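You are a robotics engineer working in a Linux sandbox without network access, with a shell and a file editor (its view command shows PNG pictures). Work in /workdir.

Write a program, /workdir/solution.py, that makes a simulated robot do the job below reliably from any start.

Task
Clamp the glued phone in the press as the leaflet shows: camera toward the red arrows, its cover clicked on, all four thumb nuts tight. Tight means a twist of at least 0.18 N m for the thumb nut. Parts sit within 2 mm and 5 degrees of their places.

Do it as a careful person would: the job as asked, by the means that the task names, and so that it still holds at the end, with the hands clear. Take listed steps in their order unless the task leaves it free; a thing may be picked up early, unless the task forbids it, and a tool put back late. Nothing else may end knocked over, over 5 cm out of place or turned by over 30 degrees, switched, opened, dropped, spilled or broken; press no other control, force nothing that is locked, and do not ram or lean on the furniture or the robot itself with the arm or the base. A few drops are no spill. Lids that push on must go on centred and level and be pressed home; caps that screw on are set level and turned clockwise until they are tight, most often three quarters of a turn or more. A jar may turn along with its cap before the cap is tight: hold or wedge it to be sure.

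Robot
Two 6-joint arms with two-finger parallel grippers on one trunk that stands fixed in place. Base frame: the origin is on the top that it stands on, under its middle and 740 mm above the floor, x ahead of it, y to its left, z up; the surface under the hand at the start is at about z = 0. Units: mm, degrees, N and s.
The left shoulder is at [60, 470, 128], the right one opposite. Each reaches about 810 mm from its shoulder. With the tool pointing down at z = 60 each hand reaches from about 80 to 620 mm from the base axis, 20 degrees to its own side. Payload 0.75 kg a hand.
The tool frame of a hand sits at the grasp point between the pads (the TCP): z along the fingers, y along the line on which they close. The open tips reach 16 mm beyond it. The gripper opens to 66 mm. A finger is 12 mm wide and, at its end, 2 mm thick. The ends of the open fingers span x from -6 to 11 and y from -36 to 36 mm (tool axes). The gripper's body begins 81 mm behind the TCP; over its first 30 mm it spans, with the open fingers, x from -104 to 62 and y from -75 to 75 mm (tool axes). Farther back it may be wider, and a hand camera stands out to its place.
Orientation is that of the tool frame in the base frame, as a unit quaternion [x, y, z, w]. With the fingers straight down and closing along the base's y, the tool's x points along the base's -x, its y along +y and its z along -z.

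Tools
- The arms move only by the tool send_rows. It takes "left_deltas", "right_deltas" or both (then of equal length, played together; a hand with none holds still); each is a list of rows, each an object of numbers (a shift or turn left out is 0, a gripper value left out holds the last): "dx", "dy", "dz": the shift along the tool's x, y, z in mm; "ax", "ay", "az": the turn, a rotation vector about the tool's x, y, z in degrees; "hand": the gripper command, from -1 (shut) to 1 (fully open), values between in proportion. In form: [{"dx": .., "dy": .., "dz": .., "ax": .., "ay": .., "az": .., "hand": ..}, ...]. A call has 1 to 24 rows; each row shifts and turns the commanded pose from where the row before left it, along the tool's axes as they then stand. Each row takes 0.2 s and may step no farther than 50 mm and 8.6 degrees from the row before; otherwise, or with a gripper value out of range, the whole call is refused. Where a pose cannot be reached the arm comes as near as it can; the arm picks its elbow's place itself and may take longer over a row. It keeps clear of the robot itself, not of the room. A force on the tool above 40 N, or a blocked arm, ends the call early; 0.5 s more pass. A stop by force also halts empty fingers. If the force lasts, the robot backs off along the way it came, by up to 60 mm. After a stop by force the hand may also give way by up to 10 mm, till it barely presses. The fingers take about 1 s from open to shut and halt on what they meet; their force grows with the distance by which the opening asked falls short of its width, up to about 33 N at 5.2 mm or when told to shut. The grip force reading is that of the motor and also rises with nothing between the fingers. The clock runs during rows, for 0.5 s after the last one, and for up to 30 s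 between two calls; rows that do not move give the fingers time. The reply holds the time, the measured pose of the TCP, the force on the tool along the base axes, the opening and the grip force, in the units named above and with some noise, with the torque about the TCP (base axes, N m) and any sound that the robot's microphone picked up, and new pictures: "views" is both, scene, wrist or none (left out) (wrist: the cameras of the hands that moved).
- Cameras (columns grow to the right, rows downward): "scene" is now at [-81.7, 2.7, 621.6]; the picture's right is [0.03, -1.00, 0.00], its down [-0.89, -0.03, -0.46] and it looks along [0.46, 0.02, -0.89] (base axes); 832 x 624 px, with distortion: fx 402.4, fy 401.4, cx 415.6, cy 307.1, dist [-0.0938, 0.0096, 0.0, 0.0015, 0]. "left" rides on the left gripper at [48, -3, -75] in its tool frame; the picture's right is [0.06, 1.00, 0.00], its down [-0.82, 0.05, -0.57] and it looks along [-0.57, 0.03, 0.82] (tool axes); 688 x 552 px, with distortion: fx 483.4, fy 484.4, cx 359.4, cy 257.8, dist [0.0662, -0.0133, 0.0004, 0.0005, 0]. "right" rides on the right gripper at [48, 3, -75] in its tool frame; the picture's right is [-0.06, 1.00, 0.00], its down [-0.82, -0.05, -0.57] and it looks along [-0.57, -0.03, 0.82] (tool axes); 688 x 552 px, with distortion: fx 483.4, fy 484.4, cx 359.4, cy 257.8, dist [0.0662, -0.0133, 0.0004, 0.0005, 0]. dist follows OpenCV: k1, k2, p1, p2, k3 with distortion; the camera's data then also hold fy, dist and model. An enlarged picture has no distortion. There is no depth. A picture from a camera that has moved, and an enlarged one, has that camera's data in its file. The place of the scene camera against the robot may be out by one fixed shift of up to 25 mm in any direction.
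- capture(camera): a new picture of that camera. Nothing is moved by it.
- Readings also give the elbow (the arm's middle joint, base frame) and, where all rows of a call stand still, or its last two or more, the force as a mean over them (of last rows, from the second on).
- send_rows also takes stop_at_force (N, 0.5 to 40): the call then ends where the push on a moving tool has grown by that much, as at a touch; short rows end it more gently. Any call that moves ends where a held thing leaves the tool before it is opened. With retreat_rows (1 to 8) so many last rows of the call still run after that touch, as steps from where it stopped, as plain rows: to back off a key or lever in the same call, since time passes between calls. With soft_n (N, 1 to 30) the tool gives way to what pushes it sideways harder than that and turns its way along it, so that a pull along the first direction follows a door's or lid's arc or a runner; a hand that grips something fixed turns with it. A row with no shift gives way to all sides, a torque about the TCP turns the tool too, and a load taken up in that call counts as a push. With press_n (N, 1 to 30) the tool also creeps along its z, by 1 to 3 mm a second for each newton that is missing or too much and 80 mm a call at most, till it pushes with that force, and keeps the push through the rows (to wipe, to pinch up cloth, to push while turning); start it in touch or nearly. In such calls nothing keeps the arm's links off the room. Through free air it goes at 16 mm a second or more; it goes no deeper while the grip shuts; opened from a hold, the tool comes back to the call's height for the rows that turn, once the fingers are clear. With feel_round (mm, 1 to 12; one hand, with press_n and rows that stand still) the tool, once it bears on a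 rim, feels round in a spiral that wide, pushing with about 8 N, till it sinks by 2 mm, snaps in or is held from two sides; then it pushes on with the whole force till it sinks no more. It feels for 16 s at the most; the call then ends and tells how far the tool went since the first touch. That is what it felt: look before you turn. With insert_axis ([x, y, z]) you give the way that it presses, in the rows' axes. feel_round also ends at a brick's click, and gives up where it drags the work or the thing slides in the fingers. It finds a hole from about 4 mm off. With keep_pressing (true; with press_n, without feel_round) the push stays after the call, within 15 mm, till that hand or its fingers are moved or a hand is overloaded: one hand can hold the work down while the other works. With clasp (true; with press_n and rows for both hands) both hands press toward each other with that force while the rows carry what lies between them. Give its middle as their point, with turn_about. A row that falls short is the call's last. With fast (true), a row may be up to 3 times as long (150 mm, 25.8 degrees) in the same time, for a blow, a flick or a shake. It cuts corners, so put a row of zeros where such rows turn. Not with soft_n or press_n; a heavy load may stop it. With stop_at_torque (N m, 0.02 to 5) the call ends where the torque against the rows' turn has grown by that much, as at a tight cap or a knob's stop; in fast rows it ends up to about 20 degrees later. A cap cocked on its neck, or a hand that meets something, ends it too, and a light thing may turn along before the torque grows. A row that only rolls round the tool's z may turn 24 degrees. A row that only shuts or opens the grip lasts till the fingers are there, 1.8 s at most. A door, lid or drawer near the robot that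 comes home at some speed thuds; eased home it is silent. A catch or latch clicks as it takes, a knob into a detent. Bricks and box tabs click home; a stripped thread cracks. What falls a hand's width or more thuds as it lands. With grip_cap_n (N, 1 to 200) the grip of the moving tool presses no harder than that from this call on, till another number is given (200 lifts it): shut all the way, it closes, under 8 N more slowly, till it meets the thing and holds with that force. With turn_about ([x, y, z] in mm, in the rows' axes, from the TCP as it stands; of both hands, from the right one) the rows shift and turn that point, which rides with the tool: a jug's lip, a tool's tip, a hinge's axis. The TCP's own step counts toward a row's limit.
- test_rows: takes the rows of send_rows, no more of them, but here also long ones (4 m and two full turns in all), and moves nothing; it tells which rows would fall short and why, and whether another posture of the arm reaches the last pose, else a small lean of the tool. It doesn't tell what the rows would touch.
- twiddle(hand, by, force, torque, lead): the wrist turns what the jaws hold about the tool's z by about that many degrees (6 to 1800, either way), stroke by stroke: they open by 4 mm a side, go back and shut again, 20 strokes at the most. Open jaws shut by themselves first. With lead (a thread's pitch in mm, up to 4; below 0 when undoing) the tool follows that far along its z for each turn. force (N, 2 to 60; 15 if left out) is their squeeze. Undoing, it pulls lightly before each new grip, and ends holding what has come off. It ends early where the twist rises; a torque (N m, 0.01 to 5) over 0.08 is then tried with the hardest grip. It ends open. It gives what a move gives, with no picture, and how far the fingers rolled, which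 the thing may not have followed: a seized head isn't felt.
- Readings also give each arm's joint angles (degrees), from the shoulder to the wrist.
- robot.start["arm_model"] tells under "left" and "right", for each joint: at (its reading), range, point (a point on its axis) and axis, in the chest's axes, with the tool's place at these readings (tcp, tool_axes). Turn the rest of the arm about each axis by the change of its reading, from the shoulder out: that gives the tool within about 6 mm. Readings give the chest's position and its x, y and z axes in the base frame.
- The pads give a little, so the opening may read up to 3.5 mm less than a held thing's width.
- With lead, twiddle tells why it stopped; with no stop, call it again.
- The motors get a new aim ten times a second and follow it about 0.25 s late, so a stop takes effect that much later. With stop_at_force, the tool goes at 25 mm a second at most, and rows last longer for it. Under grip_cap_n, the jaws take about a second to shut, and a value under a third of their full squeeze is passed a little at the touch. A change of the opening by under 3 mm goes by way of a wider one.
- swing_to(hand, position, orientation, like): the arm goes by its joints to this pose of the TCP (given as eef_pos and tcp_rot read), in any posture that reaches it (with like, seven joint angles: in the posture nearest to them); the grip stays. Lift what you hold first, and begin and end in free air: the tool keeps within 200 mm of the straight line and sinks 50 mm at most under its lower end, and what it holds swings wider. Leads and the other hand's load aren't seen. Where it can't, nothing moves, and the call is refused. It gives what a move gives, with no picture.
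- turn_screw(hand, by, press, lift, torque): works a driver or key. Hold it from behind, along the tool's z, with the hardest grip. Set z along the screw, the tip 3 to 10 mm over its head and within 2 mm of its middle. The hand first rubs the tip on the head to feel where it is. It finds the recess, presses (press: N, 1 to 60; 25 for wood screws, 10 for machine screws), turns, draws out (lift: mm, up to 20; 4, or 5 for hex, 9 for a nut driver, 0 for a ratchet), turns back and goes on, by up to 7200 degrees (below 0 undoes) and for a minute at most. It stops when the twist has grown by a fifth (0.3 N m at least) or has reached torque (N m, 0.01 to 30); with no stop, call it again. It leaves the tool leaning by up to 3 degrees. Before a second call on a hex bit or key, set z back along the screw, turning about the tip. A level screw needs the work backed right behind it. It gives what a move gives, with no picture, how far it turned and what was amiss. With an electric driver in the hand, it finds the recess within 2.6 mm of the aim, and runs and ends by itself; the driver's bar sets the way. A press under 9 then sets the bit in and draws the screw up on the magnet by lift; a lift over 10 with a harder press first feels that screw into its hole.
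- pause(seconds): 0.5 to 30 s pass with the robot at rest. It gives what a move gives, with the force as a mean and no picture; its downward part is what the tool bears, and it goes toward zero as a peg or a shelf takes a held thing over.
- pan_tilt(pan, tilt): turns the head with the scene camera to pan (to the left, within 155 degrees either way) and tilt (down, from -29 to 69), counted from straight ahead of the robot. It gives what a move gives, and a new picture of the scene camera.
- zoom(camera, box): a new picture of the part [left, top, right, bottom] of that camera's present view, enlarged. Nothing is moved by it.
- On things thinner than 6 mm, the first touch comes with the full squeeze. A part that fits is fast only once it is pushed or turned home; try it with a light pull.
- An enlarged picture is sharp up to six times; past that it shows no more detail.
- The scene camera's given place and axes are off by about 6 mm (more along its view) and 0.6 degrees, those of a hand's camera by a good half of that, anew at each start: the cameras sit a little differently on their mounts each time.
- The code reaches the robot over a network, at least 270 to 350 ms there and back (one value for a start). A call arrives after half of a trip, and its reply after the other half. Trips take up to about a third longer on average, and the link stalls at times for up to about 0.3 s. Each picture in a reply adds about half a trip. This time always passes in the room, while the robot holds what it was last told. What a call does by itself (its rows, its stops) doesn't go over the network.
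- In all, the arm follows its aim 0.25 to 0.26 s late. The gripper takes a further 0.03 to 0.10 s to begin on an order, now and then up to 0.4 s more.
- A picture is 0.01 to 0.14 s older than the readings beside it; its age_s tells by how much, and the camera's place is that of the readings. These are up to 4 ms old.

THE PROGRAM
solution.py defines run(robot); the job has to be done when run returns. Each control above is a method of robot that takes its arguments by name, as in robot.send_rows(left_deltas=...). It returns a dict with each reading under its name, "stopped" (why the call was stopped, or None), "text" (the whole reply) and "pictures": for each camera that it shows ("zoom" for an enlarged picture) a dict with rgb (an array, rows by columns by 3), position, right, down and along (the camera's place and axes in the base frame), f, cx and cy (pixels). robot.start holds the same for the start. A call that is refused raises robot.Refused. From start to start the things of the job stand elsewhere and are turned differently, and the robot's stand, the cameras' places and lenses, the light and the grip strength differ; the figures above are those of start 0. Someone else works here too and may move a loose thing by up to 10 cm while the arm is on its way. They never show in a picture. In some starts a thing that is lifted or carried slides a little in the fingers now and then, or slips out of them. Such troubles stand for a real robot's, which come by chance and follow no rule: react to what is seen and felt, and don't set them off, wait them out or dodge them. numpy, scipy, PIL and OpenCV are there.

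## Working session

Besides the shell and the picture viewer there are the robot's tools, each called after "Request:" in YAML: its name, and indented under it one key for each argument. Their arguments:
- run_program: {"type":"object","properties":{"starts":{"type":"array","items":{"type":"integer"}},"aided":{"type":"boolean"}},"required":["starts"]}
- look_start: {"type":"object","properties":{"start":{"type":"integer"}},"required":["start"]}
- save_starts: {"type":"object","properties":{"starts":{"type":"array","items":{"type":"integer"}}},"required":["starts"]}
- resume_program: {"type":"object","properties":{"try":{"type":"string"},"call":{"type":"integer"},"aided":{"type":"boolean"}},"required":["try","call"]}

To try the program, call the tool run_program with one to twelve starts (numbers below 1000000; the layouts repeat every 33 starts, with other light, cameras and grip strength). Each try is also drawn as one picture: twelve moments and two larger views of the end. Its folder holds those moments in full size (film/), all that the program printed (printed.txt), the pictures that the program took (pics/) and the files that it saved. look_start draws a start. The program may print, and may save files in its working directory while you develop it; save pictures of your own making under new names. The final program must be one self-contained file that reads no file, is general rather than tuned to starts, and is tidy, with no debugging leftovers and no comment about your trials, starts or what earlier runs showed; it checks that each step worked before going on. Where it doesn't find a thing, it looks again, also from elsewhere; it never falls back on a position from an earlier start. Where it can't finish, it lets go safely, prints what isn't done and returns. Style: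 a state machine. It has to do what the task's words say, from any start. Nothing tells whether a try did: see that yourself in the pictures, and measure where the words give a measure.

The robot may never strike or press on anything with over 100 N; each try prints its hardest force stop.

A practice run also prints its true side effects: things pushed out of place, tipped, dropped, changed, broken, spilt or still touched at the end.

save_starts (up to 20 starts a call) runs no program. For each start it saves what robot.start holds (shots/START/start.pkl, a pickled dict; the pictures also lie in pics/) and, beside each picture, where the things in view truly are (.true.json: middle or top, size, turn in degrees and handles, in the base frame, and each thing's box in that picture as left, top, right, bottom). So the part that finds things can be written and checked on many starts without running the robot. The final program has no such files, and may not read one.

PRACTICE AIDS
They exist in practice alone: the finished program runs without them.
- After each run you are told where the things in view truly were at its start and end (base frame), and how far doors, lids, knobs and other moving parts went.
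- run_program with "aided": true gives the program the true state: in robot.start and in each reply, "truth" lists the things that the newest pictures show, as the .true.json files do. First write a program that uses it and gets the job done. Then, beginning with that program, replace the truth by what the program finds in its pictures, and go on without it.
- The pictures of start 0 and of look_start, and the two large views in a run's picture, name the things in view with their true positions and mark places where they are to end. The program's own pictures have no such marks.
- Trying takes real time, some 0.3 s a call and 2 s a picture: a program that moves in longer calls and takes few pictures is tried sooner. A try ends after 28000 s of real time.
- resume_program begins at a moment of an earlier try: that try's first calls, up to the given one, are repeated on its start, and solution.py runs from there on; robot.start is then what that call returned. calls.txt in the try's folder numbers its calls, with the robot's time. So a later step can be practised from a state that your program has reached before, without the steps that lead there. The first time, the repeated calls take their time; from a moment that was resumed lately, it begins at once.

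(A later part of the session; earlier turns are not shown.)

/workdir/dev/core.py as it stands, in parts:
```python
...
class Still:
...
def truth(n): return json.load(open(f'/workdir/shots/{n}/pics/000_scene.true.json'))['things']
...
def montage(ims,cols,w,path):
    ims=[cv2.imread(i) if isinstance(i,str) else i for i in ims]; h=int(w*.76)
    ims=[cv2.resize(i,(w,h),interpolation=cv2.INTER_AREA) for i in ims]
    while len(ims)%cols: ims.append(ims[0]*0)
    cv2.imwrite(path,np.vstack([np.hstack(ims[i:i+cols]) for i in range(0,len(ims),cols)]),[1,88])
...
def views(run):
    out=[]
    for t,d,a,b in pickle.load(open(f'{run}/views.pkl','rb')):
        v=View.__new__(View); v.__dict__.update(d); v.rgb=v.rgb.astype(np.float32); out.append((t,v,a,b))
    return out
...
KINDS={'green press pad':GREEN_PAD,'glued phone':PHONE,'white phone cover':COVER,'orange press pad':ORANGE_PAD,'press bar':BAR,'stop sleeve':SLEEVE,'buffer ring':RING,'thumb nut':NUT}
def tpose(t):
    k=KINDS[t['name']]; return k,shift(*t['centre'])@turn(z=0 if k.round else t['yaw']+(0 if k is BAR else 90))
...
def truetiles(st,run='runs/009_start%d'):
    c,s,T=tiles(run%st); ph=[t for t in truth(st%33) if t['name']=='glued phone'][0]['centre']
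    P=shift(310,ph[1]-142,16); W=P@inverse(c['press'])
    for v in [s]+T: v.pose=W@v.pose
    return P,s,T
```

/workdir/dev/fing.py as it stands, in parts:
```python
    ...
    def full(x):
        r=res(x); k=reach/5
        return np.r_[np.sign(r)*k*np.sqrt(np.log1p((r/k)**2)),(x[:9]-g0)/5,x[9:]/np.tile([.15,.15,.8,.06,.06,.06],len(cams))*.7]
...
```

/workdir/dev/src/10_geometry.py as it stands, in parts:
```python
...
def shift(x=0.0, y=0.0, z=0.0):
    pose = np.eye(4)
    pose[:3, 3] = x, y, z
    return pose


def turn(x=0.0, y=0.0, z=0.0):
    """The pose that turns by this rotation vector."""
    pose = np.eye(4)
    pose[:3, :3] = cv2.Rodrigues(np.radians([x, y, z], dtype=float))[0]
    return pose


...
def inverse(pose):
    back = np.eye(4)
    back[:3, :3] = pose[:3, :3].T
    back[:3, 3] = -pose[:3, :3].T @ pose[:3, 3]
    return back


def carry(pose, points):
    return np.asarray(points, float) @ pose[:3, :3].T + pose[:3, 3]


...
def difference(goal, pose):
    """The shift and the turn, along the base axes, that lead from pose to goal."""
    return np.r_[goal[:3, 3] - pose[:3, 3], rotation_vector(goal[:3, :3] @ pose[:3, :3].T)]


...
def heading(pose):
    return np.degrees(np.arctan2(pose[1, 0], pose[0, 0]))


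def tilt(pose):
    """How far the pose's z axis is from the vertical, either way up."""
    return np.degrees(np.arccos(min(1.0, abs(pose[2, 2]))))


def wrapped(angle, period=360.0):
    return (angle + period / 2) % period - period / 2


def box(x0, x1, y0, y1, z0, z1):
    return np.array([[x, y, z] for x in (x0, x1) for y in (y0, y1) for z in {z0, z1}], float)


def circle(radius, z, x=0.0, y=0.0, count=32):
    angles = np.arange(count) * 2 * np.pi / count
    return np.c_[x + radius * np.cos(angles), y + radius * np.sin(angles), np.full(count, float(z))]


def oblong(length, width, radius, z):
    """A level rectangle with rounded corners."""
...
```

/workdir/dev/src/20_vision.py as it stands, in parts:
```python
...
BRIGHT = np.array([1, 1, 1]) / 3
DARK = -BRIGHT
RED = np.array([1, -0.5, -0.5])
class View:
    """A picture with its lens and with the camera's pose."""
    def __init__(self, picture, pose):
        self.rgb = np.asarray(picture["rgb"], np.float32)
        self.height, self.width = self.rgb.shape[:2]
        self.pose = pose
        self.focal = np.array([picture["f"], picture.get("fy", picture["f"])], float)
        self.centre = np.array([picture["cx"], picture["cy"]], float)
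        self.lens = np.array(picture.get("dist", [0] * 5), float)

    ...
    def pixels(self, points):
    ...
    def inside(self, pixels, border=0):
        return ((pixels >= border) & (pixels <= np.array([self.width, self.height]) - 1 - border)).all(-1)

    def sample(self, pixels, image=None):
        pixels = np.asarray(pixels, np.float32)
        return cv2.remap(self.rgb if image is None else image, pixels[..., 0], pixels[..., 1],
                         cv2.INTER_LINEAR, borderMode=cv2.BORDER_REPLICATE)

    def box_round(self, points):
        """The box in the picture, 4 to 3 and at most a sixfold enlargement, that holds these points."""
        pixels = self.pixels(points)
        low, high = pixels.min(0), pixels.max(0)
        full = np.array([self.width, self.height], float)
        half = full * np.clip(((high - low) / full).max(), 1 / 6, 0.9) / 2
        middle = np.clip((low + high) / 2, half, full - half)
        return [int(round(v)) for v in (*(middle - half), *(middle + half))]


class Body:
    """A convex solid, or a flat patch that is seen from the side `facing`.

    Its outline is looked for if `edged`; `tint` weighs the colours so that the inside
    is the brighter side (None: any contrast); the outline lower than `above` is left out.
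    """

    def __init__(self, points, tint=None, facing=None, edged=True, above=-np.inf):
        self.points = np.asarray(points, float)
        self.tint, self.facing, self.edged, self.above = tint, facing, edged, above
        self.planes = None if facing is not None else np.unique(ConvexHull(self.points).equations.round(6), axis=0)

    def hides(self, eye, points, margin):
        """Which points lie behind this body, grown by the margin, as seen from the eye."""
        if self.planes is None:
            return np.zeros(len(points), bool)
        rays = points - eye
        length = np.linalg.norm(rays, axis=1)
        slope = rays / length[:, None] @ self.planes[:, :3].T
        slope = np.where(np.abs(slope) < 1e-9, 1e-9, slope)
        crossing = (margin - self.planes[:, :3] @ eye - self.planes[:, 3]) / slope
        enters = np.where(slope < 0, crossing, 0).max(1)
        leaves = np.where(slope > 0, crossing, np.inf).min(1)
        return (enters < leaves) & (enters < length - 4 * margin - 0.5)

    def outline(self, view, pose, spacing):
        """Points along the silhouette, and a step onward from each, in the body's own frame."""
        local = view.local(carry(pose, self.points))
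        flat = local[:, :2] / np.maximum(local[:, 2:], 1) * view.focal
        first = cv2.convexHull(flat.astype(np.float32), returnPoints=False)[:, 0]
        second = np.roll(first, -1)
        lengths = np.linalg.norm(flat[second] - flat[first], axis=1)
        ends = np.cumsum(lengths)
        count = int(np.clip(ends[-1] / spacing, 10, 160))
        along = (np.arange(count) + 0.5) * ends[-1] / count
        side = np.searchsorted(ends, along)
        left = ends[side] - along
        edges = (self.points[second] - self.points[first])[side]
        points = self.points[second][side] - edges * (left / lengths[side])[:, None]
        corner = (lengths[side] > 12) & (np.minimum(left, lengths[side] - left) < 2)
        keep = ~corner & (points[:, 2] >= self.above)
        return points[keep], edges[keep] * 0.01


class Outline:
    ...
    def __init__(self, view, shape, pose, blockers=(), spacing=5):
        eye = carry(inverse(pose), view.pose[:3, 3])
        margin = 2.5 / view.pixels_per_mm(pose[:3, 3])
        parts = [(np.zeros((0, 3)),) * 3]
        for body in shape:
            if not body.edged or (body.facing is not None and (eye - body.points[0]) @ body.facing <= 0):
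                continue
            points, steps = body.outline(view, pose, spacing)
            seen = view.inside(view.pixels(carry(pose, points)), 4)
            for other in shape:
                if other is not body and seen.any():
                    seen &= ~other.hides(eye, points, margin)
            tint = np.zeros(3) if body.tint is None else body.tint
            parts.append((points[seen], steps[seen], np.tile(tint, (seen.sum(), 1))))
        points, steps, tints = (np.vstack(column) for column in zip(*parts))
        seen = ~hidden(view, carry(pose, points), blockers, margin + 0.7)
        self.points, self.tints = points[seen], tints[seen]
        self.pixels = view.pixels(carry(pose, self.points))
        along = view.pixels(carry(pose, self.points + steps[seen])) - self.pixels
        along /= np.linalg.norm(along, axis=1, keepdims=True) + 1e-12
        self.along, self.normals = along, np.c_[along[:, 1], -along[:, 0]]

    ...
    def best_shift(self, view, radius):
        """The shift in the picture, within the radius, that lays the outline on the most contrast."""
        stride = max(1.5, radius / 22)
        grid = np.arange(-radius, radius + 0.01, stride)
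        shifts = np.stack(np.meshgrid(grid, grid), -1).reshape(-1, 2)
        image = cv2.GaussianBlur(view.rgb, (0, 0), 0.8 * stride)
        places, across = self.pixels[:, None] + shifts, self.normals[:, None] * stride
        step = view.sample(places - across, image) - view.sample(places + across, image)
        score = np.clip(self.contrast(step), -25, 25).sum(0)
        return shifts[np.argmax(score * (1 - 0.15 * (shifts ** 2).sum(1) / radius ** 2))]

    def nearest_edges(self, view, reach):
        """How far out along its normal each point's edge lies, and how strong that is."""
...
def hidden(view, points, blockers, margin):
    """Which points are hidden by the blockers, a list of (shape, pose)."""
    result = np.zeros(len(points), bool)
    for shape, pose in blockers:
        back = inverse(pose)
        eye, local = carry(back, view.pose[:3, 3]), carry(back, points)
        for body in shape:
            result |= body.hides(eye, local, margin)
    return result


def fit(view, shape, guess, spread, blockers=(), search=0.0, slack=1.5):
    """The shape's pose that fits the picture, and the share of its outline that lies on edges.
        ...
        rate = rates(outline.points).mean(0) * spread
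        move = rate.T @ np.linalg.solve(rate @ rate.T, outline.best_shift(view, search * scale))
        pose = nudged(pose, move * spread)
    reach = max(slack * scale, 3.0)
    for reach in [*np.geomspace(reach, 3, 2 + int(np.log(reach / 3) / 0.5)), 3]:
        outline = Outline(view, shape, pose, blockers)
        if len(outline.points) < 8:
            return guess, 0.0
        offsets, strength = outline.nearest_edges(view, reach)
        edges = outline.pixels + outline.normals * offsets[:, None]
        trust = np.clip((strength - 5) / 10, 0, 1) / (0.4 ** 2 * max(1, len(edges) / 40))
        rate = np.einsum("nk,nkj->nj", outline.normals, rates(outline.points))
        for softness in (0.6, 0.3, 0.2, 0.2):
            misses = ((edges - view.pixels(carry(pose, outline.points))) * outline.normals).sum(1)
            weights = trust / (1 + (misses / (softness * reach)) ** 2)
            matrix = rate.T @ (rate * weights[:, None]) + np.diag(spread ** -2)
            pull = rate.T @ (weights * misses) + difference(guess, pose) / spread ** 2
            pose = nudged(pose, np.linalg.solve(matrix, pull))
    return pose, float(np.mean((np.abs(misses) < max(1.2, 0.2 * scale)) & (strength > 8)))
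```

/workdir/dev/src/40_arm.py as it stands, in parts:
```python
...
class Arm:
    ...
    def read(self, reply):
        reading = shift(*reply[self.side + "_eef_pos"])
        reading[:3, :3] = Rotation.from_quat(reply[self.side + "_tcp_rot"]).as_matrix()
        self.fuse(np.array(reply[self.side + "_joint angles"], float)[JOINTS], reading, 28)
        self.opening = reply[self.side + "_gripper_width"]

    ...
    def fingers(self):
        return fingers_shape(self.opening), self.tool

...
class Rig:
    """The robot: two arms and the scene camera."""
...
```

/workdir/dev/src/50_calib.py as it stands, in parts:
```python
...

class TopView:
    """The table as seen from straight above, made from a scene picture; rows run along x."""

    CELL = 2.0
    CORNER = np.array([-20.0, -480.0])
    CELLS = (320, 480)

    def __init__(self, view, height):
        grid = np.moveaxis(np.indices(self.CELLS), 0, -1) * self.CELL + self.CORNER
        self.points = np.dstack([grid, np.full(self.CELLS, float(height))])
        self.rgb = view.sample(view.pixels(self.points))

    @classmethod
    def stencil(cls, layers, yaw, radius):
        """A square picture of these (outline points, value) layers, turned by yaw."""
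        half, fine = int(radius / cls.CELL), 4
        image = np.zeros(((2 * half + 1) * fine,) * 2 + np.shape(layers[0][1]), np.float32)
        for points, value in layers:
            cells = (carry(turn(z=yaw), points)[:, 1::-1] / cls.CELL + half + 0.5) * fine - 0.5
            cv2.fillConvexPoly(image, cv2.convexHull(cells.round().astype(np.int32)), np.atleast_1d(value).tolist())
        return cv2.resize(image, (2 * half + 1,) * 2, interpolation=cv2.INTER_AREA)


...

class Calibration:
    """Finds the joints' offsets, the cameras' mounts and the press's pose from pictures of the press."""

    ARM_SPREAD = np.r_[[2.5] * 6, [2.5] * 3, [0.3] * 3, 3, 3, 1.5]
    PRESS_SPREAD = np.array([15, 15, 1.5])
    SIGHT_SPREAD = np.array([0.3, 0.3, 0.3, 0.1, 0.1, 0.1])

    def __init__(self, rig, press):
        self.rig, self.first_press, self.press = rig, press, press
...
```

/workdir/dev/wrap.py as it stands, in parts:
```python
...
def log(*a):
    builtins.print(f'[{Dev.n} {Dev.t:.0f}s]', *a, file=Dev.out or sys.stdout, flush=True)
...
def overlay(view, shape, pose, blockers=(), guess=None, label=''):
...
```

```bash
cd /workdir/dev/src
cat > 30_models.py <<'EOF'
# ---------------------------------------------------------------------------
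# The things of the job, and the hand
# ---------------------------------------------------------------------------

UP = np.array([0.0, 0.0, 1.0])
MAT_TOP = 6.0
PLATE_TOP = 16.0
STUDS = [(-35.0, 48.0), (35.0, 48.0), (35.0, -48.0), (-35.0, -48.0)]
STUD_HEIGHT = 51.0
GUIDE_HEIGHT = 11.0


def press_shape():
    """The press, from the middle of its plate's top; its red arrows point along x."""
    def block(x0, x1, y0, y1):
        top = GUIDE_HEIGHT
        return np.vstack([box(x0, x1, y0, y1, 0, top - 2), box(x0 + 2, x1 - 2, y0 + 2, y1 - 2, top, top)])

    shape = [Body(box(-79, 79, -65.1, 65.1, -10, 0), BRIGHT, above=-0.01)]
    for side in (1, -1):
        shape.append(Body([[77, 50 * side, 0], [60, 59 * side, 0], [60, 41 * side, 0]], RED, UP))
        shape.append(Body(block(62.5, 68.5, -16, 16) * [side, 1, 1], RED if side > 0 else DARK))
        shape += [Body(block(45, 55, 30, 36) * [end, side, 1], DARK) for end in (1, -1)]
    for x, y in STUDS:
        shape.append(Body(np.vstack([circle(3, 0, x, y, 16), circle(3, STUD_HEIGHT - 1.5, x, y, 16),
                                     circle(1.9, STUD_HEIGHT, x, y, 16)])))
    return shape


PRESS = press_shape()

# The mat, from the middle of its top, and the pegs that stand on it.
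MAT = [Body(oblong(292, 599.2, 12, 0), DARK, UP)]
PEGS = [circle(2.5, height, x, -108 - 52 * place) for x, height in ((-109, 9), (-57, 5)) for place in range(4)]
LEAFLET_LEAN = 27.0


class Kind:
    """A kind of part. Its frame lies in its middle, with x along its length or z along its hole.

    `colour` gives its hue, how far that may be out, and its least and greatest saturation.
    `marks` are outlines on its top; `token` is a spot whose brightness tells its two ends apart.
    """

    def __init__(self, name, size, colour, corner=None, marks=(), token=None, roughness=0.2):
        self.name, self.colour, self.token, self.roughness = name, colour, token, roughness
        self.round = corner is None
        self.length, self.width, self.height = size
        self.top = self.height / 2
        face = circle(self.width / 2, self.top) if self.round else oblong(self.length, self.width, corner, self.top)
        self.corners = np.vstack([face, face * [1, 1, -1]])
        self.shape = [Body(self.corners, roughness=roughness), Body(face, facing=UP, roughness=roughness)]
        self.shape += [Body(points + [0, 0, self.top], tint, UP) for points, tint in marks]


PALE = (0, 180, 0, 0.27)
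GREEN_PAD = Kind("green pad", (124, 59, 6), (139, 9, 0.55, 1), 7.2)
PHONE = Kind("phone", (124, 59, 8), (0, 180, 0, 0.45), 7.8, token=((43, -8.5, 3), 1),
             marks=[(oblong(116.9, 51.9, 4.5, -1.1), DARK), (box(34, 52, -21, 4, -1, -1), BRIGHT)])
COVER = Kind("cover", (120, 55, 1), PALE, 6.2, [(circle(4.6, 0, 53, 16), DARK)], token=((53, 16, 0.5), -1))
ORANGE_PAD = Kind("orange pad", (98, 54, 10), (21, 8, 0.65, 1), 5.1)
BAR = Kind("bar", (119.8, 22, 9.8), (214, 14, 0.38, 1), 0.5, [(circle(3.7, 0, x), None) for x in (48, -48)])
SLEEVE = Kind("sleeve", (14, 14, 24.8), PALE, marks=[(circle(3.5, 0), None)])
RING = Kind("ring", (18.9, 18.9, 7.9), (1, 12, 0.4, 1), marks=[(circle(3.5, 0), None)])
NUT = Kind("nut", (25, 25, 13.6), (45, 17, 0.3, 0.92), marks=[(circle(3.4, 0), None)], roughness=0.7)


class Seat:
    """Where a part belongs, in the press's frame, and how far above that it is still free of the press."""

    def __init__(self, kind, x, y, floor, clear, yaw=0):
        self.kind, self.pose = kind, shift(x, y, floor + kind.top) @ turn(z=yaw)
        self.entry = clear - floor


def leaflet_steps():
    """The seats in the leaflet's order, step by step."""
    return [[Seat(GREEN_PAD, 0, 0, 0, GUIDE_HEIGHT)],
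            [Seat(PHONE, 0, 0, 6, GUIDE_HEIGHT)],
            [Seat(COVER, 0, 0, 13, 14)],
            [Seat(ORANGE_PAD, 0, 0, 14, 14)],
            [Seat(SLEEVE, x, y, 0, STUD_HEIGHT) for x, y in STUDS],
            [Seat(BAR, x, 0, 25, STUD_HEIGHT, 90) for x in (35, -35)],
            [Seat(RING, x, y, 35, STUD_HEIGHT) for x, y in STUDS],
            [Seat(NUT, x, y, 43, STUD_HEIGHT) for x, y in STUDS]]


# Sections through a finger in the tool's frame: z, x from and to, y from and to (counted from its pad).
FINGER = [(16, -1.75, 8.24, -0.14, 1.45), (-10, -10.9, 13.5, 1.0, 12.8), (-60, -30, 26, 2.0, 34)]
TIP = np.array([3.0, 0.0, 16.0])


def fingers_shape(opening):
    shape = []
    for side in (1, -1):
        rings = [box(x0, x1, y0 + opening / 2, y1 + opening / 2, z, z) * [1, side, 1] for z, x0, x1, y0, y1 in FINGER]
        shape += [Body(np.vstack(pair), DARK) for pair in zip(rings, rings[1:])]
    return shape


def finger_points(opening):
    """Points on the skin of both fingers."""
    sections = np.array(FINGER)[::-1]
    points = []
    for z in (16, 12, 7, 0, -10, -22, -35, -48):
        x0, x1, y0, y1 = (np.interp(z, sections[:, 0], column) for column in sections[:, 1:].T)
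        points += [(x, side * (y + opening / 2), z) for x in np.linspace(x0, x1, 4) for y in (y0, y1) for side in (1, -1)]
    return np.array(points)


def hand_points():
    """Points on the skin of the gripper's rail, of its two camera housings and of the wrist."""
    blocks = [(-36, 32, -75, 75, -115, -81), (-104, -36, -24, 24, -125, -81), (32, 62, -15, 15, -100, -68),
              (-36, 36, -36, 36, -235, -115)]
    return np.array([(x, y, z) for x0, x1, y0, y1, z0, z1 in blocks for x in np.linspace(x0, x1, 5)
                     for y in np.linspace(y0, y1, 5) for z in np.linspace(z0, z1, 3)])


HAND = hand_points()
EOF
python3 - <<'EOF'
s=open('20_vision.py').read()
s=s.replace('''is the brighter side (None: any contrast); the outline lower than `above` is left out.
    """

    def __init__(self, points, tint=None, facing=None, edged=True, above=-np.inf):
        self.points = np.asarray(points, float)
        self.tint, self.facing, self.edged, self.above = tint, facing, edged, above''','''is the brighter side (None: any contrast); the outline lower than `above` is left out,
    and the true one may be off by `roughness`.
    """

    def __init__(self, points, tint=None, facing=None, edged=True, above=-np.inf, roughness=0.2):
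        self.points = np.asarray(points, float)
        self.tint, self.facing, self.edged, self.above, self.roughness = tint, facing, edged, above, roughness''')
s=s.replace("parts = [(np.zeros((0, 3)),) * 3]","parts = [(np.zeros((0, 3)), np.zeros((0, 3)), np.zeros((0, 4)))]")
s=s.replace('''            parts.append((points[seen], steps[seen], np.tile(tint, (seen.sum(), 1))))
        points, steps, tints =''','''            parts.append((points[seen], steps[seen], np.tile([*tint, body.roughness], (seen.sum(), 1))))
        points, steps, traits =''')
s=s.replace("self.points, self.tints = points[seen], tints[seen]","self.points, self.tints, self.roughness = points[seen], traits[seen, :3], traits[seen, 3]")
s=s.replace('''        offsets, strength = outline.nearest_edges(view, reach)
        edges = outline.pixels + outline.normals * offsets[:, None]
        trust = np.clip((strength - 5) / 10, 0, 1) / (0.4 ** 2 * max(1, len(edges) / 40))
''','''        play = np.maximum(1.2, outline.roughness * scale)
        offsets, strength = outline.nearest_edges(view, max(reach, 1.5 * play.max()))
        edges = outline.pixels + outline.normals * offsets[:, None]
        trust = np.clip((strength - 5) / 10, 0, 1) / ((play / 3) ** 2 * max(1, len(edges) / 40))
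''')
s=s.replace("(misses / (softness * reach)) ** 2","(misses / np.maximum(softness * reach, 0.6 * play)) ** 2")
s=s.replace("(np.abs(misses) < max(1.2, 0.2 * scale))","(np.abs(misses) < play)")
open('20_vision.py','w').write(s)
s=open('50_calib.py').read()
i=s.index('class TopView'); j=s.index('class Calibration')
open('50_calib.py','w').write(s[:i]+s[j:])
EOF
cat > 55_bench.py <<'EOF'
# ---------------------------------------------------------------------------
# The bench: what lies where, as the scene camera sees it
# ---------------------------------------------------------------------------

CELL = 2.0
MAP_CORNER = np.array([-120.0, -620.0])
MAP_CELLS = (390, 620)
MAP_POINTS = np.moveaxis(np.indices(MAP_CELLS), 0, -1) * CELL + MAP_CORNER
SURVEY_HEIGHT = 10.0
CLUTTER_HEIGHT = 28.0


def cells_of(points):
    cells = np.round((np.asarray(points)[..., :2] - MAP_CORNER) / CELL).astype(int)
    cells = np.clip(cells, 0, np.array(MAP_CELLS) - 1)
    return cells[..., 0], cells[..., 1]


def widened(image, by):
    size = 2 * int(round(by / CELL)) + 1
    return cv2.dilate(image, cv2.getStructuringElement(cv2.MORPH_ELLIPSE, (size, size)))


def footprint(points, margin=0):
    """The cells of the map that lie under these points' hull."""
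    mask = np.zeros(MAP_CELLS, np.uint8)
    corners = np.round((np.asarray(points)[:, 1::-1] - MAP_CORNER[::-1]) / CELL * 16).astype(np.int32)
    cv2.fillConvexPoly(mask, cv2.convexHull(corners), 1, shift=4)
    return widened(mask, margin) > 0


def top_view(view, height):
    """The picture as a map of the level at this height."""
    return view.sample(view.pixels(np.dstack([MAP_POINTS, np.full(MAP_CELLS, float(height))])))


def stencil(outline, yaw, radius, hole=None):
    """A filter that gives a map's mean within this outline, less its hole, turned by yaw."""
    half, fine = int(radius / CELL) + 1, 4
    image = np.zeros(((2 * half + 1) * fine,) * 2, np.float32)
    for points, value in [(part, 1) for part in outline] + ([] if hole is None else [(hole, 0)]):
        cells = (carry(turn(z=yaw), points)[:, 1::-1] / CELL + half + 0.5) * fine - 0.5
        cv2.fillConvexPoly(image, cv2.convexHull(cells.round().astype(np.int32)), value)
    image = cv2.resize(image, (2 * half + 1,) * 2, interpolation=cv2.INTER_AREA)
    return image / image.sum()


def find_press(view):
    """The press's rough pose in a scene picture: a pale plate on a dark mat, its red marks ahead."""
    top = top_view(view, PLATE_TOP)
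    pale = np.log(top.min(-1) + 20)
    pale = np.minimum(pale, np.percentile(pale, 90))
    red = np.clip(top @ RED / (top.max(-1) + 20), 0, 0.4).astype(np.float32)
    plate, marks = PRESS[0].points, [body.points for body in PRESS if body.tint is RED]
    best, pose = -np.inf, None
    for yaw in range(0, 360, 10):
        inner, outer = stencil([plate], yaw, 124), stencil([box(-93, 93, -79, 79, 0, 0)], yaw, 124, plate)
        score = cv2.filter2D(pale, -1, inner - outer) + 2 * cv2.filter2D(red, -1, stencil(marks, yaw, 124) - inner)
        if score.max() > best:
            best = score.max()
            pose = shift(*MAP_POINTS[np.unravel_index(np.argmax(score), MAP_CELLS)], PLATE_TOP) @ turn(z=yaw)
    return pose


def levelled(pose):
    return shift(*pose[:3, 3]) @ turn(z=heading(pose))


def attitudes(kind, yaw):
    """The ways in which a part may lie, the likeliest first."""
    yield turn(z=yaw)
    if kind.round:
        for slope, count in ((90, 12), (22, 6), (45, 8)):
            for bearing in np.arange(count) * (180 if slope == 90 else 360) / count:
                yield turn(z=bearing) @ turn(y=slope)
    else:
        for x, y in ((12, 0), (-12, 0), (0, 6), (0, -6)):
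            yield turn(z=yaw) @ turn(x, y)


class Bench:
    """The press with what is seated in it, the loose parts, and the heights of all that a hand could meet."""

    def __init__(self, rig, press):
        self.rig, self.press = rig, press
        self.seated = []
        view = rig.look()
        plate = view.sample(view.pixels(carry(press, circle(30, 0)))[None])[0]
        self.white = np.median(plate, 0) / np.median(plate, 0).mean()
        self.mat = fit(view, MAT, press @ shift(24, 0, MAT_TOP - PLATE_TOP), [20, 20, 0, 0, 0, 2], search=40, slack=5)[0]
        self.survey(view)

    def colours(self, rgb):
        return np.moveaxis(cv2.cvtColor((rgb / self.white).astype(np.float32), cv2.COLOR_RGB2HSV), -1, 0)

    def like(self, kind, hsv):
        hue, play, least, most = kind.colour
        alike = (np.abs(wrapped(hsv[0] - hue)) <= play) & (hsv[1] >= least) & (hsv[1] <= most)
        return alike & (hsv[2] > (0.85 if play == 180 else 0.3) * self.table_brightness)

    def shadow(self, points, margin):
        """The cells that these points' hull covers in the survey."""
        eye = self.rig.scene.pose[:3, 3]
        return footprint(eye + (points - eye) * ((SURVEY_HEIGHT - eye[2]) / (points[:, 2:] - eye[2])), margin)

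    def contents(self, press=None):
        """The seated parts, as (shape, pose)."""
        return [(kind.shape, (self.press if press is None else press) @ pose) for kind, pose in self.seated]

    def survey(self, view):
        self.hsv = hue, saturation, value = self.colours(cv2.GaussianBlur(top_view(view, SURVEY_HEIGHT), (0, 0), 0.6))
        table = (np.abs(hue - 156) < 14) & (saturation > 0.22) & (saturation < 0.56)
        self.table_brightness = np.median(value[table])
        on_mat = footprint(carry(self.mat, MAT[0].points))
        mat = widened(on_mat.astype(np.uint8), 8) & (saturation < 0.42) & (value < 0.9 * self.table_brightness)
        self.clutter = cv2.morphologyEx((~table & (mat == 0)).astype(np.uint8), cv2.MORPH_OPEN, np.ones((3, 3))) > 0

        self.ground = np.where(on_mat, MAT_TOP, 0).astype(np.float32)
        self.known = np.zeros(MAP_CELLS, bool)
        small = [carry(self.mat, peg) for peg in PEGS]
        for shape, pose in [(PRESS, self.press)] + self.contents():
            for body in shape:
                points = carry(pose, body.points)
                self.known |= self.shadow(points, 3) & (body is not PRESS[0])
                self.clutter &= ~self.shadow(points, 6)
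                if body.planes is not None and (body is PRESS[0] or shape is not PRESS):
                    self.ground = np.maximum(self.ground, footprint(points) * np.float32(points[:, 2].max()))
                elif body.planes is not None:
                    small.append(points)
        self.fixed = self.ground
        for points in small:
            self.fixed = np.maximum(self.fixed, footprint(points, 2) * np.float32(points[:, 2].max()))
        self.tall = self.furniture()
        self.known |= self.tall > 0
        self.clutter &= self.tall == 0

    def furniture(self):
        """The heights of the robot's post and feet and of the leaflet."""
        posts = [((0, 0), 55, 45), ((0, 0), 36, 700)]
        posts += [(arm.shoulder[:2], radius, height) for arm in self.rig.arms for radius, height in ((112, 22), (72, 170))]
        tall = np.max([(np.linalg.norm(MAP_POINTS - middle, axis=-1) < radius) * height
                       for middle, radius, height in posts], 0).astype(np.float32)
        beyond = carry(inverse(self.mat), np.dstack([MAP_POINTS, np.zeros(MAP_CELLS)]))[..., 0] > 150
        paper = cv2.morphologyEx((self.like(COVER, self.hsv) & beyond).astype(np.uint8), cv2.MORPH_OPEN, np.ones((3, 3)))
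        blobs = [cv2.convexHull(blob) for blob in cv2.findContours(paper, cv2.RETR_EXTERNAL, cv2.CHAIN_APPROX_NONE)[0]]
        blobs = [cv2.approxPolyDP(blob, 3, True)[:, 0] for blob in blobs if cv2.contourArea(blob) * CELL ** 2 > 20000]
        for blob in blobs:
            corners = blob[:, ::-1] * CELL + MAP_CORNER
            sides = [side for side in zip(corners, np.roll(corners, 1, 0)) if np.linalg.norm(side[0] - side[1]) > 150]
            if sides:
                ends = sorted(min(sides, key=lambda side: side[0][0] + side[1][0]), key=lambda end: end[1])
                along = (ends[1] - ends[0]) / np.linalg.norm(ends[1] - ends[0])
                behind, aside = np.moveaxis((MAP_POINTS - ends[0]) @ [[along[1], along[0]], [-along[0], along[1]]], -1, 0)
                under = (behind > -2) & (aside > -8) & (aside < np.linalg.norm(ends[1] - ends[0]) + 4)
                tall = np.maximum(tall, under * (5 + np.maximum(behind, 0) / np.tan(np.radians(LEAFLET_LEAN))))
        return tall.astype(np.float32)

    def obstacles(self, without=None):
        """The heights of all low things, but for the one whose corners are given."""
        clutter = self.clutter if without is None else self.clutter & ~self.shadow(without, 6)
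        return np.maximum(np.maximum(self.fixed, self.tall), clutter * (self.ground + CLUTTER_HEIGHT))

    def candidates(self, kind):
        """Rough poses of what looks like a loose part of this kind, the likeliest first."""
        alike = (self.like(kind, self.hsv) & ~self.known).astype(np.float32)
        radius = np.hypot(kind.length, kind.width) / 2 + 20

        def grown(by):
            return circle(kind.width / 2 + by, 0) if kind.round else oblong(kind.length + 2 * by, kind.width + 2 * by, 1, 0)

        yaws = [0] if kind.round else range(0, 180, 6)
        scores = []
        for yaw in yaws:
            if kind is PHONE:
                inner, outer = stencil([grown(1)], yaw, radius, grown(-4)), stencil([grown(-7)], yaw, radius)
            else:
                inner, outer = stencil([grown(0)], yaw, radius), stencil([grown(14)], yaw, radius, grown(8))
            scores.append(cv2.filter2D(alike, -1, inner - outer))
        score, found = np.max(scores, 0), []
        while score.max() > 0.22 and len(found) < 8:
            cell = np.unravel_index(np.argmax(score), MAP_CELLS)
            found.append(shift(*MAP_POINTS[cell], SURVEY_HEIGHT) @ turn(z=yaws[np.argmax([s[cell] for s in scores])]))
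            score[footprint(carry(found[-1], grown(0.3 * kind.width + 5)))] = 0
        return found

    def resting(self, kind, pose):
        """The pose, slid along the scene camera's line of sight till the part rests on the ground."""
        sight = pose[:3, 3] - self.rig.scene.pose[:3, 3]
        for _ in range(2):
            points = carry(pose, kind.corners * [0.85, 0.85, 1] if tilt(pose) < 4 else kind.corners)
            floors = self.ground[cells_of(points)]
            gap = points[:, 2].min() - (np.median(floors) if tilt(pose) < 4 else floors[np.argmin(points[:, 2])])
            pose = shift(*(-gap * sight / sight[2])) @ pose
        return pose

    def examine(self, kind, rough):
        """The exact pose of a loose part near this rough one, from an enlarged picture; None if it is none."""
        half = np.array([kind.length, kind.width, kind.height]) / 2 + (22 if kind.round else 12)
        view = self.rig.look(carry(rough, box(-half[0], half[0], -half[1], half[1], -10, 20)))
        blockers = [(PRESS, self.press)] + self.contents()
        best, best_share = None, 0.55
        for attitude in attitudes(kind, heading(rough)):
            pose = shift(*rough[:3, 3]) @ attitude
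            if pose[:3, 2] @ (view.pose[:3, 3] - pose[:3, 3]) < 0:
                pose = pose @ turn(y=180)
            if kind.round:
                pose, share = fit(view, kind.shape, self.resting(kind, pose), [8, 8, 0, 8, 8, 8], blockers, 9, 2)
                pose, share = fit(view, kind.shape, self.resting(kind, pose), [2, 2, 0, 8, 8, 8], blockers, slack=1)
            else:
                pose, share = fit(view, kind.shape, pose, [8, 8, 8, 4, 3, 4], blockers, 10, 5)
                pose = self.right_way_round(view, kind, pose)
                pose, share = fit(view, kind.shape, pose, [8, 8, 8, 4, 3, 4], blockers, slack=2)
            if share > best_share and self.coloured(view, kind, pose):
                best, best_share = pose, share
            if best_share > 0.88:
                break
        return None if best is None else self.tidied(kind, best)

    def coloured(self, view, kind, pose):
        """Whether the picture shows the part's own colour where it should."""
        face = kind.corners * ([0.975, 0.95, 0] if kind is PHONE else [0.8, 0.8, 0]) + [0, 0, kind.top]
        spots = face * [0.6, 0.6, 0] if kind.round and tilt(pose) > 60 else face
        return self.like(kind, self.colours(view.sample(view.pixels(carry(pose, spots))[None]))).mean() > 0.4

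    @staticmethod
    def right_way_round(view, kind, pose):
        if kind.token is None:
            return pose
        spot, sense = kind.token

        def showing(way):
            return sense * view.sample(view.pixels(carry(way, circle(2.5, 0) + spot))[None]).mean()

        return max(pose, pose @ turn(z=180), key=showing)

    def tidied(self, kind, pose):
        """The pose with its top up, set level if it nearly is; a round part's x runs down its slope."""
        if pose[2, 2] < 0:
            pose = pose @ turn(y=180)
        if tilt(pose) < (2.5 if kind.round else 0.8):
            return levelled(pose)
        if kind.round:
            return shift(*pose[:3, 3]) @ turn(z=np.degrees(np.arctan2(pose[1, 2], pose[0, 2]))) @ turn(y=tilt(pose))
        return pose
EOF
cd /workdir; cat >> dev/core.py <<'EOF'
class TileRig(Rig):
    """scene camera emulated from stored tiles"""
    def __init__(s,st,run='runs/009_start%d'):
        Rig.__init__(s,Still(st%33)); s.P,s.scene,s.T=truetiles(st,run)
    def look(s,points=None):
        if points is None: return s.scene
        l,t,r,b=s.scene.box_round(points); k=832/(r-l); mid=points.mean(0)
        v=View(dict(rgb=np.zeros((624,832,3)),f=s.scene.focal[0]*k,cx=0,cy=0),s.scene.pose); v.centre=np.array([416,312])-v.pixels(mid)
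        d=np.dstack([(np.moveaxis(np.indices((624,832)),0,-1)[...,::-1]-v.centre)/v.focal,np.ones((624,832))]); X=carry(v.pose,d*500); best=np.full((624,832),9.)
        for w in [s.scene]+s.T:
            if w is not s.scene and np.abs(w.pixels(mid)-[416,312]).max()>1100: continue
            u=w.pixels(X); m=np.abs((u-[416,312])/[414,310]).max(-1); m=np.where(m<1,m,10) if w is not s.scene else m*0+5
            k=m<best; v.rgb[k]=w.sample(u)[k]; best[k]=m[k]
        return v
EOF
cat > tmp/t9.py <<'EOF'
exec(open('/workdir/dev/core.py').read())
run=sys.argv[1]; ims=[]
for st in map(int,sys.argv[2:]):
    rig=TileRig(st,run); t0=time.time(); b=Bench(rig,rig.P); T=truth(st%33); line=f'{st} survey {time.time()-t0:.1f}s mat {difference(b.mat,rig.P@shift(24,0,-10))[[0,1,5]]}'
    for name,k in KINDS.items():
        C=b.candidates(k); res=[b.examine(k,c) for c in C[:6]]; got=[r for r in res if r is not None]
        want=4 if k.round else 2 if k is BAR else 1
        line+=f'\n   {k.name} {"".join("-x"[r is not None] for r in res)}' if len(got)!=want or any(r is None for r in res[:want]) else ''
        for t in T:
            if t['name']!=name or not got: continue
            G=tpose(t)[1]; r=min(got,key=lambda r:np.linalg.norm(r[:3,3]-G[:3,3])); e=r[:3,3]-G[:3,3]; dy=0 if k.round else wrapped(heading(r)-heading(G),360 if k.token else 180)
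            if np.abs(e).max()>1.6 or abs(tilt(r)-t['tilt'])>2.6 or abs(dy)>1.2: line+=f'\n   {k.name} at {G[:3,3]} err {e} tilt {tilt(r):.0f}/{t["tilt"]} yaw {dy:.1f}'
    print(line,flush=True)
    h=np.clip(b.obstacles()*4,0,255).astype(np.uint8)[::-1,::-1]; ims.append(cv2.applyColorMap(h,cv2.COLORMAP_VIRIDIS))
montage(ims,min(len(ims),4),460,'tmp/a.jpg')
EOF
time python3 tmp/t9.py runs/009_start%d 0 5 6 10
```

```text
0 survey 0.3s mat [-0.34  6.10  0.01]
   green pad at [263.00 117.00  17.00] err [ 1.59  0.37 -2.95] tilt 0/0 yaw 0.0
   phone at [407.00 117.00  18.00] err [ 46.21  11.70 -59.92] tilt 6/0 yaw -1.1
   orange pad at [490.00 254.00  10.00] err [ 3.52  1.22 -3.33] tilt 5/6 yaw -0.0
   bar at [ 389.00 -211.00   11.00] err [ 6.04 -2.45 -8.19] tilt 2/0 yaw -1.5
   bar at [ 445.00 -211.00   11.00] err [ 7.92 -2.96 -9.58] tilt 2/0 yaw -2.0
   sleeve xxxxxx
   sleeve at [ 182.00 -137.00   12.00] err [  1.09 -74.58   0.43] tilt 0/0 yaw 0.0
   nut xxxx-x
5 survey 0.3s mat [-0.35  5.88 -0.01]
   green pad at [263.00 167.00  17.00] err [ 1.60  0.64 -3.03] tilt 0/0 yaw -0.0
   phone x---x-
   phone at [407.00 167.00  18.00] err [ 34.05  11.55 -42.24] tilt 5/0 yaw -1.3
   orange pad at [383.00 290.00  11.00] err [ 1.96  1.05 -2.87] tilt 0/0 yaw 0.2
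   bar at [ 389.00 -161.00   11.00] err [ 4.84 -1.46 -6.22] tilt 2/0 yaw -1.5
   bar at [ 445.00 -161.00   11.00] err [ 5.58 -1.51 -6.45] tilt 2/0 yaw -1.7
   sleeve xxxxxx
   nut at [  66.00 -203.00    7.00] err [-0.37  0.66  0.82] tilt 4/0 yaw 0.0
6 survey 0.5s mat [-0.39  6.03  0.04]
   green pad at [263.00 217.00  17.00] err [ 1.41  0.77 -2.77] tilt 0/0 yaw -0.1
   phone at [407.00 217.00  18.00] err [ 41.70  19.46 -47.12] tilt 1/0 yaw 0.6
   orange pad at [433.00 360.00  11.00] err [ 2.15  1.36 -3.00] tilt 0/0 yaw -0.3
   bar at [ 389.00 -111.00   11.00] err [ 3.13 -0.68 -3.94] tilt 2/0 yaw -1.3
   bar at [ 445.00 -111.00   11.00] err [ 3.19 -0.61 -3.65] tilt 2/0 yaw -1.3
   sleeve xxxxxx
   sleeve at [ 303.00 -116.00   18.00] err [-146.15    0.47   -5.58] tilt 0/0 yaw 0.0
   nut at [ 71.00 -99.00   7.00] err [-0.26  0.59  1.39] tilt 6/0 yaw 0.0
10 survey 0.2s mat [-0.25  6.27 -0.02]
   green pad at [263.00 167.00  17.00] err [ 1.44  0.60 -2.97] tilt 0/0 yaw -0.0
   phone at [407.00 167.00  18.00] err [ 32.82  11.82 -43.22] tilt 4/0 yaw -1.0
   orange pad at [428.00 332.00  10.00] err [ 2.58  1.19 -3.51] tilt 10/10 yaw 0.5
   bar at [ 389.00 -161.00   11.00] err [ 4.12 -1.32 -5.58] tilt 2/0 yaw -1.2
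   bar at [ 445.00 -161.00   11.00] err [ 6.57 -1.96 -7.83] tilt 2/0 yaw -2.0
   sleeve xxxxxx
   nut at [ 188.00 -274.00   10.00] err [-1.42  1.97  3.31] tilt 41/41 yaw 0.0
real	9m10.094s
user	7m42.533s
sys	0m17.578s
```

View /workdir/tmp/a.jpg

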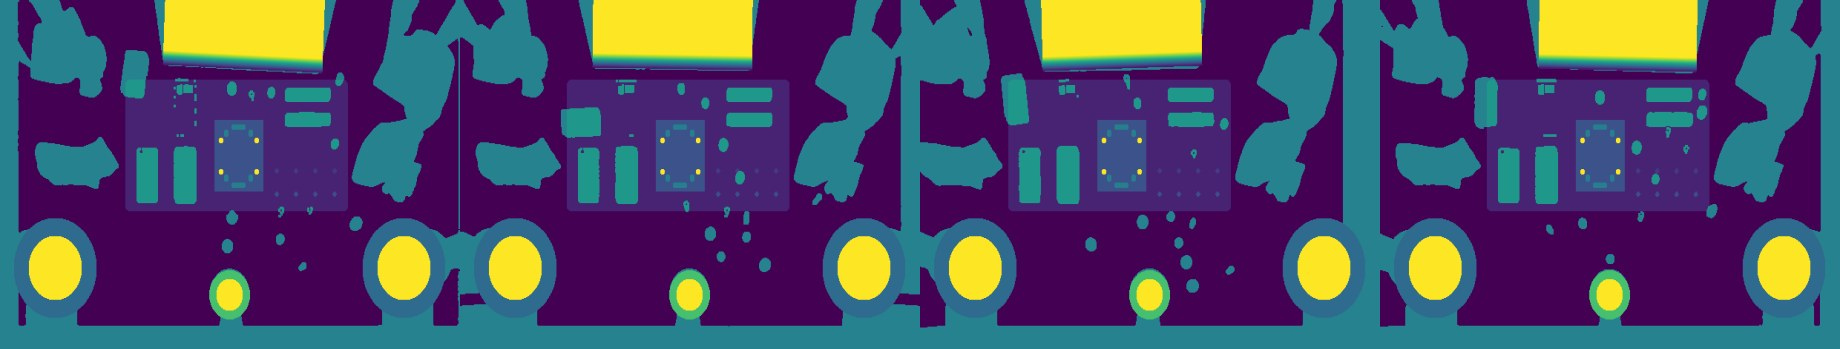

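```bash
cd /workdir/dev/src
python3 - <<'EOF'
s=open('20_vision.py').read()
i=s.index('    def hides(self'); j=s.index('    def outline(self')
s=s[:i]+'''    def hides(self, eye, rays, lengths, margin):
        """Which of these rays from the eye pass through the body, grown by the margin, before their ends."""
        result = np.zeros(len(rays), bool)
        if self.planes is None:
            return result
        toward = self.middle - eye
        near = toward @ toward - (rays @ toward) ** 2 < (self.radius + 2 * margin) ** 2
        if near.any():
            slope = rays[near] @ self.planes[:, :3].T + 1e-9
            crossing = (margin - self.planes[:, :3] @ eye - self.planes[:, 3]) / slope
            enters = np.where(slope < 0, crossing, 0).max(1)
            leaves = np.where(slope > 0, crossing, np.inf).min(1)
            result[near] = (enters < leaves) & (enters < lengths[near] - 4 * margin - 0.5)
        return result

'''+s[j:]
s=s.replace('''equations.round(6), axis=0)
''','''equations.round(5), axis=0)
        self.middle = (self.points.min(0) + self.points.max(0)) / 2
        self.radius = np.linalg.norm(self.points - self.middle, axis=1).max()
''')
s=s.replace('''            seen = view.inside(view.pixels(carry(pose, points)), 4)
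            for other in shape:
                if other is not body and seen.any():
                    seen &= ~other.hides(eye, points, margin)
''','''            places, others = carry(pose, points), [other for other in shape if other is not body]
            seen = view.inside(view.pixels(places), 4) & ~hidden(view, places, [(others, pose)], margin)
''')
s=s.replace('''        eye, local = carry(back, view.pose[:3, 3]), carry(back, points)
        for body in shape:
            result |= body.hides(eye, local, margin)
''','''        eye = carry(back, view.pose[:3, 3])
        rays = carry(back, points) - eye
        lengths = np.linalg.norm(rays, axis=1)
        rays /= lengths[:, None]
        for body in shape:
            result |= body.hides(eye, rays, lengths, margin)
''')
s=s.replace("image = cv2.GaussianBlur(view.rgb, (0, 0), 0.8 * stride)","image = view.blurred(round(0.8 * stride, 1))")
s=s.replace("stride = max(1.5, radius / 22)","stride = max(1.5, radius / 14)")
s=s.replace('''    def box_round(self''','''    def blurred(self, sigma):
        if sigma not in self.blurs:
            self.blurs[sigma] = cv2.GaussianBlur(self.rgb, (0, 0), sigma)
        return self.blurs[sigma]

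    def box_round(self''')
s=s.replace('''        self.pose = pose
        self.focal''','''        self.pose, self.blurs = pose, {}
        self.focal''')
open('20_vision.py','w').write(s)
s=open('30_models.py').read()
s=s.replace("MAT = [Body(oblong(292, 599.2, 12, 0), DARK, UP)]","MAT = [Body(oblong(292, 599.2, 12, 0), np.array([0.5, -1.5, 1.0]), UP)]")
s=s.replace("token=None, roughness=0.2):\n        self.name, self.colour, self.token, self.roughness = name, colour, token, roughness","token=None, roughness=0.2, riser=0):\n        self.name, self.colour, self.token, self.riser = name, colour, token, riser")
s=s.replace("(139, 9, 0.55, 1), 7.2)","(139, 9, 0.55, 1), 7.2, riser=8)").replace("token=((43, -8.5, 3), 1),","token=((43, -8.5, 3), 1), riser=8,").replace("token=((53, 16, 0.5), -1))","token=((53, 16, 0.5), -1), riser=8)")
s=s.replace("tells its two ends apart.\n","tells its two ends apart.\n    It may lie on a `riser` of that height.\n")
open('30_models.py','w').write(s)
s=open('55_bench.py').read()
i=s.index('def attitudes'); j=s.index('class Bench')
s=s[:i]+'''def attitudes(kind, yaw, uneven):
    """The ways in which a part may lie, the likeliest first: how it is turned and how high it is raised."""
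    ways = [(turn(z=yaw), raised) for raised in sorted({kind.riser, 0}, reverse=True)]
    if kind.round:
        for slope, count in [(22, 6), (45, 6)] * uneven + [(90, 9)]:
            ways += [(turn(z=bearing) @ turn(y=slope), 0)
                     for bearing in np.arange(count) * (180 if slope == 90 else 360) / count]
    elif uneven:
        ways += [(turn(z=yaw) @ turn(x, y), 0) for x, y in ((10, 0), (-10, 0), (0, 5), (0, -5))]
    return ways


'''+s[j:]
i=s.index('    def resting'); j=s.index('    def coloured')
s=s[:i]+'''    def resting(self, kind, pose, raised=0):
        """The pose, slid along the scene camera's line of sight till the part rests on the ground."""
        sight = pose[:3, 3] - self.rig.scene.pose[:3, 3]
        for _ in range(2):
            points = carry(pose, kind.corners)
            floors = self.ground[cells_of(points)]
            lowest = np.argmin(points[:, 2])
            floor = floors[lowest] if 3 < tilt(pose) < 80 else np.percentile(floors, 60)
            pose = shift(*((floor + raised - points[lowest, 2]) * sight / sight[2])) @ pose
        return pose

    def examine(self, kind, rough):
        """The exact pose of a loose part near this rough one, from an enlarged picture; None if it is none."""
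        half = np.array([kind.length, kind.width]) / 2 + (22 if kind.round else 12)
        view = self.rig.look(carry(rough, box(-half[0], half[0], -half[1], half[1], -10, 20)))
        blockers = [(PRESS, self.press)] + self.contents() if np.linalg.norm((rough - self.press)[:2, 3]) < 200 else []
        uneven = bool(np.ptp(self.obstacles(carry(rough, kind.corners))[footprint(carry(rough, kind.corners), 6)]) > 1)
        best, best_share = None, 0.6
        for attitude, raised in attitudes(kind, heading(rough), uneven):
            pose = shift(*rough[:3, 3]) @ attitude
            if pose[:3, 2] @ (view.pose[:3, 3] - pose[:3, 3]) < 0:
                pose = pose @ turn(y=180)
            free = 8 if tilt(pose) > 1 or (uneven and not raised) else 0
            turns = [free, free, 8]
            pose, share = fit(view, kind.shape, self.resting(kind, pose, raised), [8, 8, 0, *turns], blockers, 9, 3)
            pose = self.resting(kind, self.right_way_round(view, kind, pose), raised)
            pose, share = fit(view, kind.shape, pose, [2, 2, 0.5, *turns], blockers, slack=1)
            if share > best_share + 0.02 and self.coloured(view, kind, pose):
                best, best_share = pose, share
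            if best_share > 0.87:
                break
        return None if best is None else self.tidied(kind, best)

'''+s[j:]
open('55_bench.py','w').write(s)
EOF
cd /workdir; sed -i 's/v.__dict__.update(d);/v.__dict__.update(d); v.blurs={};/' dev/core.py
cat > tmp/t10.py <<'EOF'
exec(open('/workdir/dev/core.py').read())
import cProfile
rig=TileRig(0); b=Bench(rig,rig.P); print(difference(b.mat,rig.P@shift(24,0,-10)))
ims=[]
def go():
  for k in (SLEEVE,NUT):
    for c in b.candidates(k):
        V=[]; lk=TileRig.look
        rig.look=lambda p: (V.append(lk(rig,p)),V[-1])[1]
        r=b.examine(k,c); ims.append(overlay(V[0],k.shape,c if r is None else r,label=f'{k.name} {c[:2,3]} {r is not None}')[112:512,150:680])
cProfile.run('go()','tmp/prof')
import pstats; pstats.Stats('tmp/prof').sort_stats('tottime').print_stats(8)
montage(ims,5,360,'tmp/a.jpg')
EOF
python3 tmp/t10.py | cut -c1-150
```

```text
[ 0.27  1.14  0.00 -0.00 -0.00  0.01]
Mon Dec 21 20:05:30 2026    tmp/prof

         1581104 function calls (1577774 primitive calls) in 52.217 seconds

   Ordered by: internal time
   List reduced from 303 to 8 due to restriction <8>

   ncalls  tottime  percall  cumtime  percall filename:lineno(function)
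    14395   12.628    0.001   16.720    0.001 /workdir/dev/src/20_vision.py:28(pixels)
    57471    8.834    0.000    8.834    0.000 {method 'reduce' of 'numpy.ufunc' objects}
       16    7.501    0.469   33.446    2.090 <string>:95(look)
     3449    4.163    0.001    4.163    0.001 {remap}
    19073    2.967    0.000    2.989    0.000 /workdir/dev/src/20_vision.py:25(local)
    24264    1.035    0.000    1.064    0.000 /workdir/dev/src/10_geometry.py:36(carry)
     3298    0.904    0.000    2.075    0.001 /workdir/dev/src/20_vision.py:95(outline)
```

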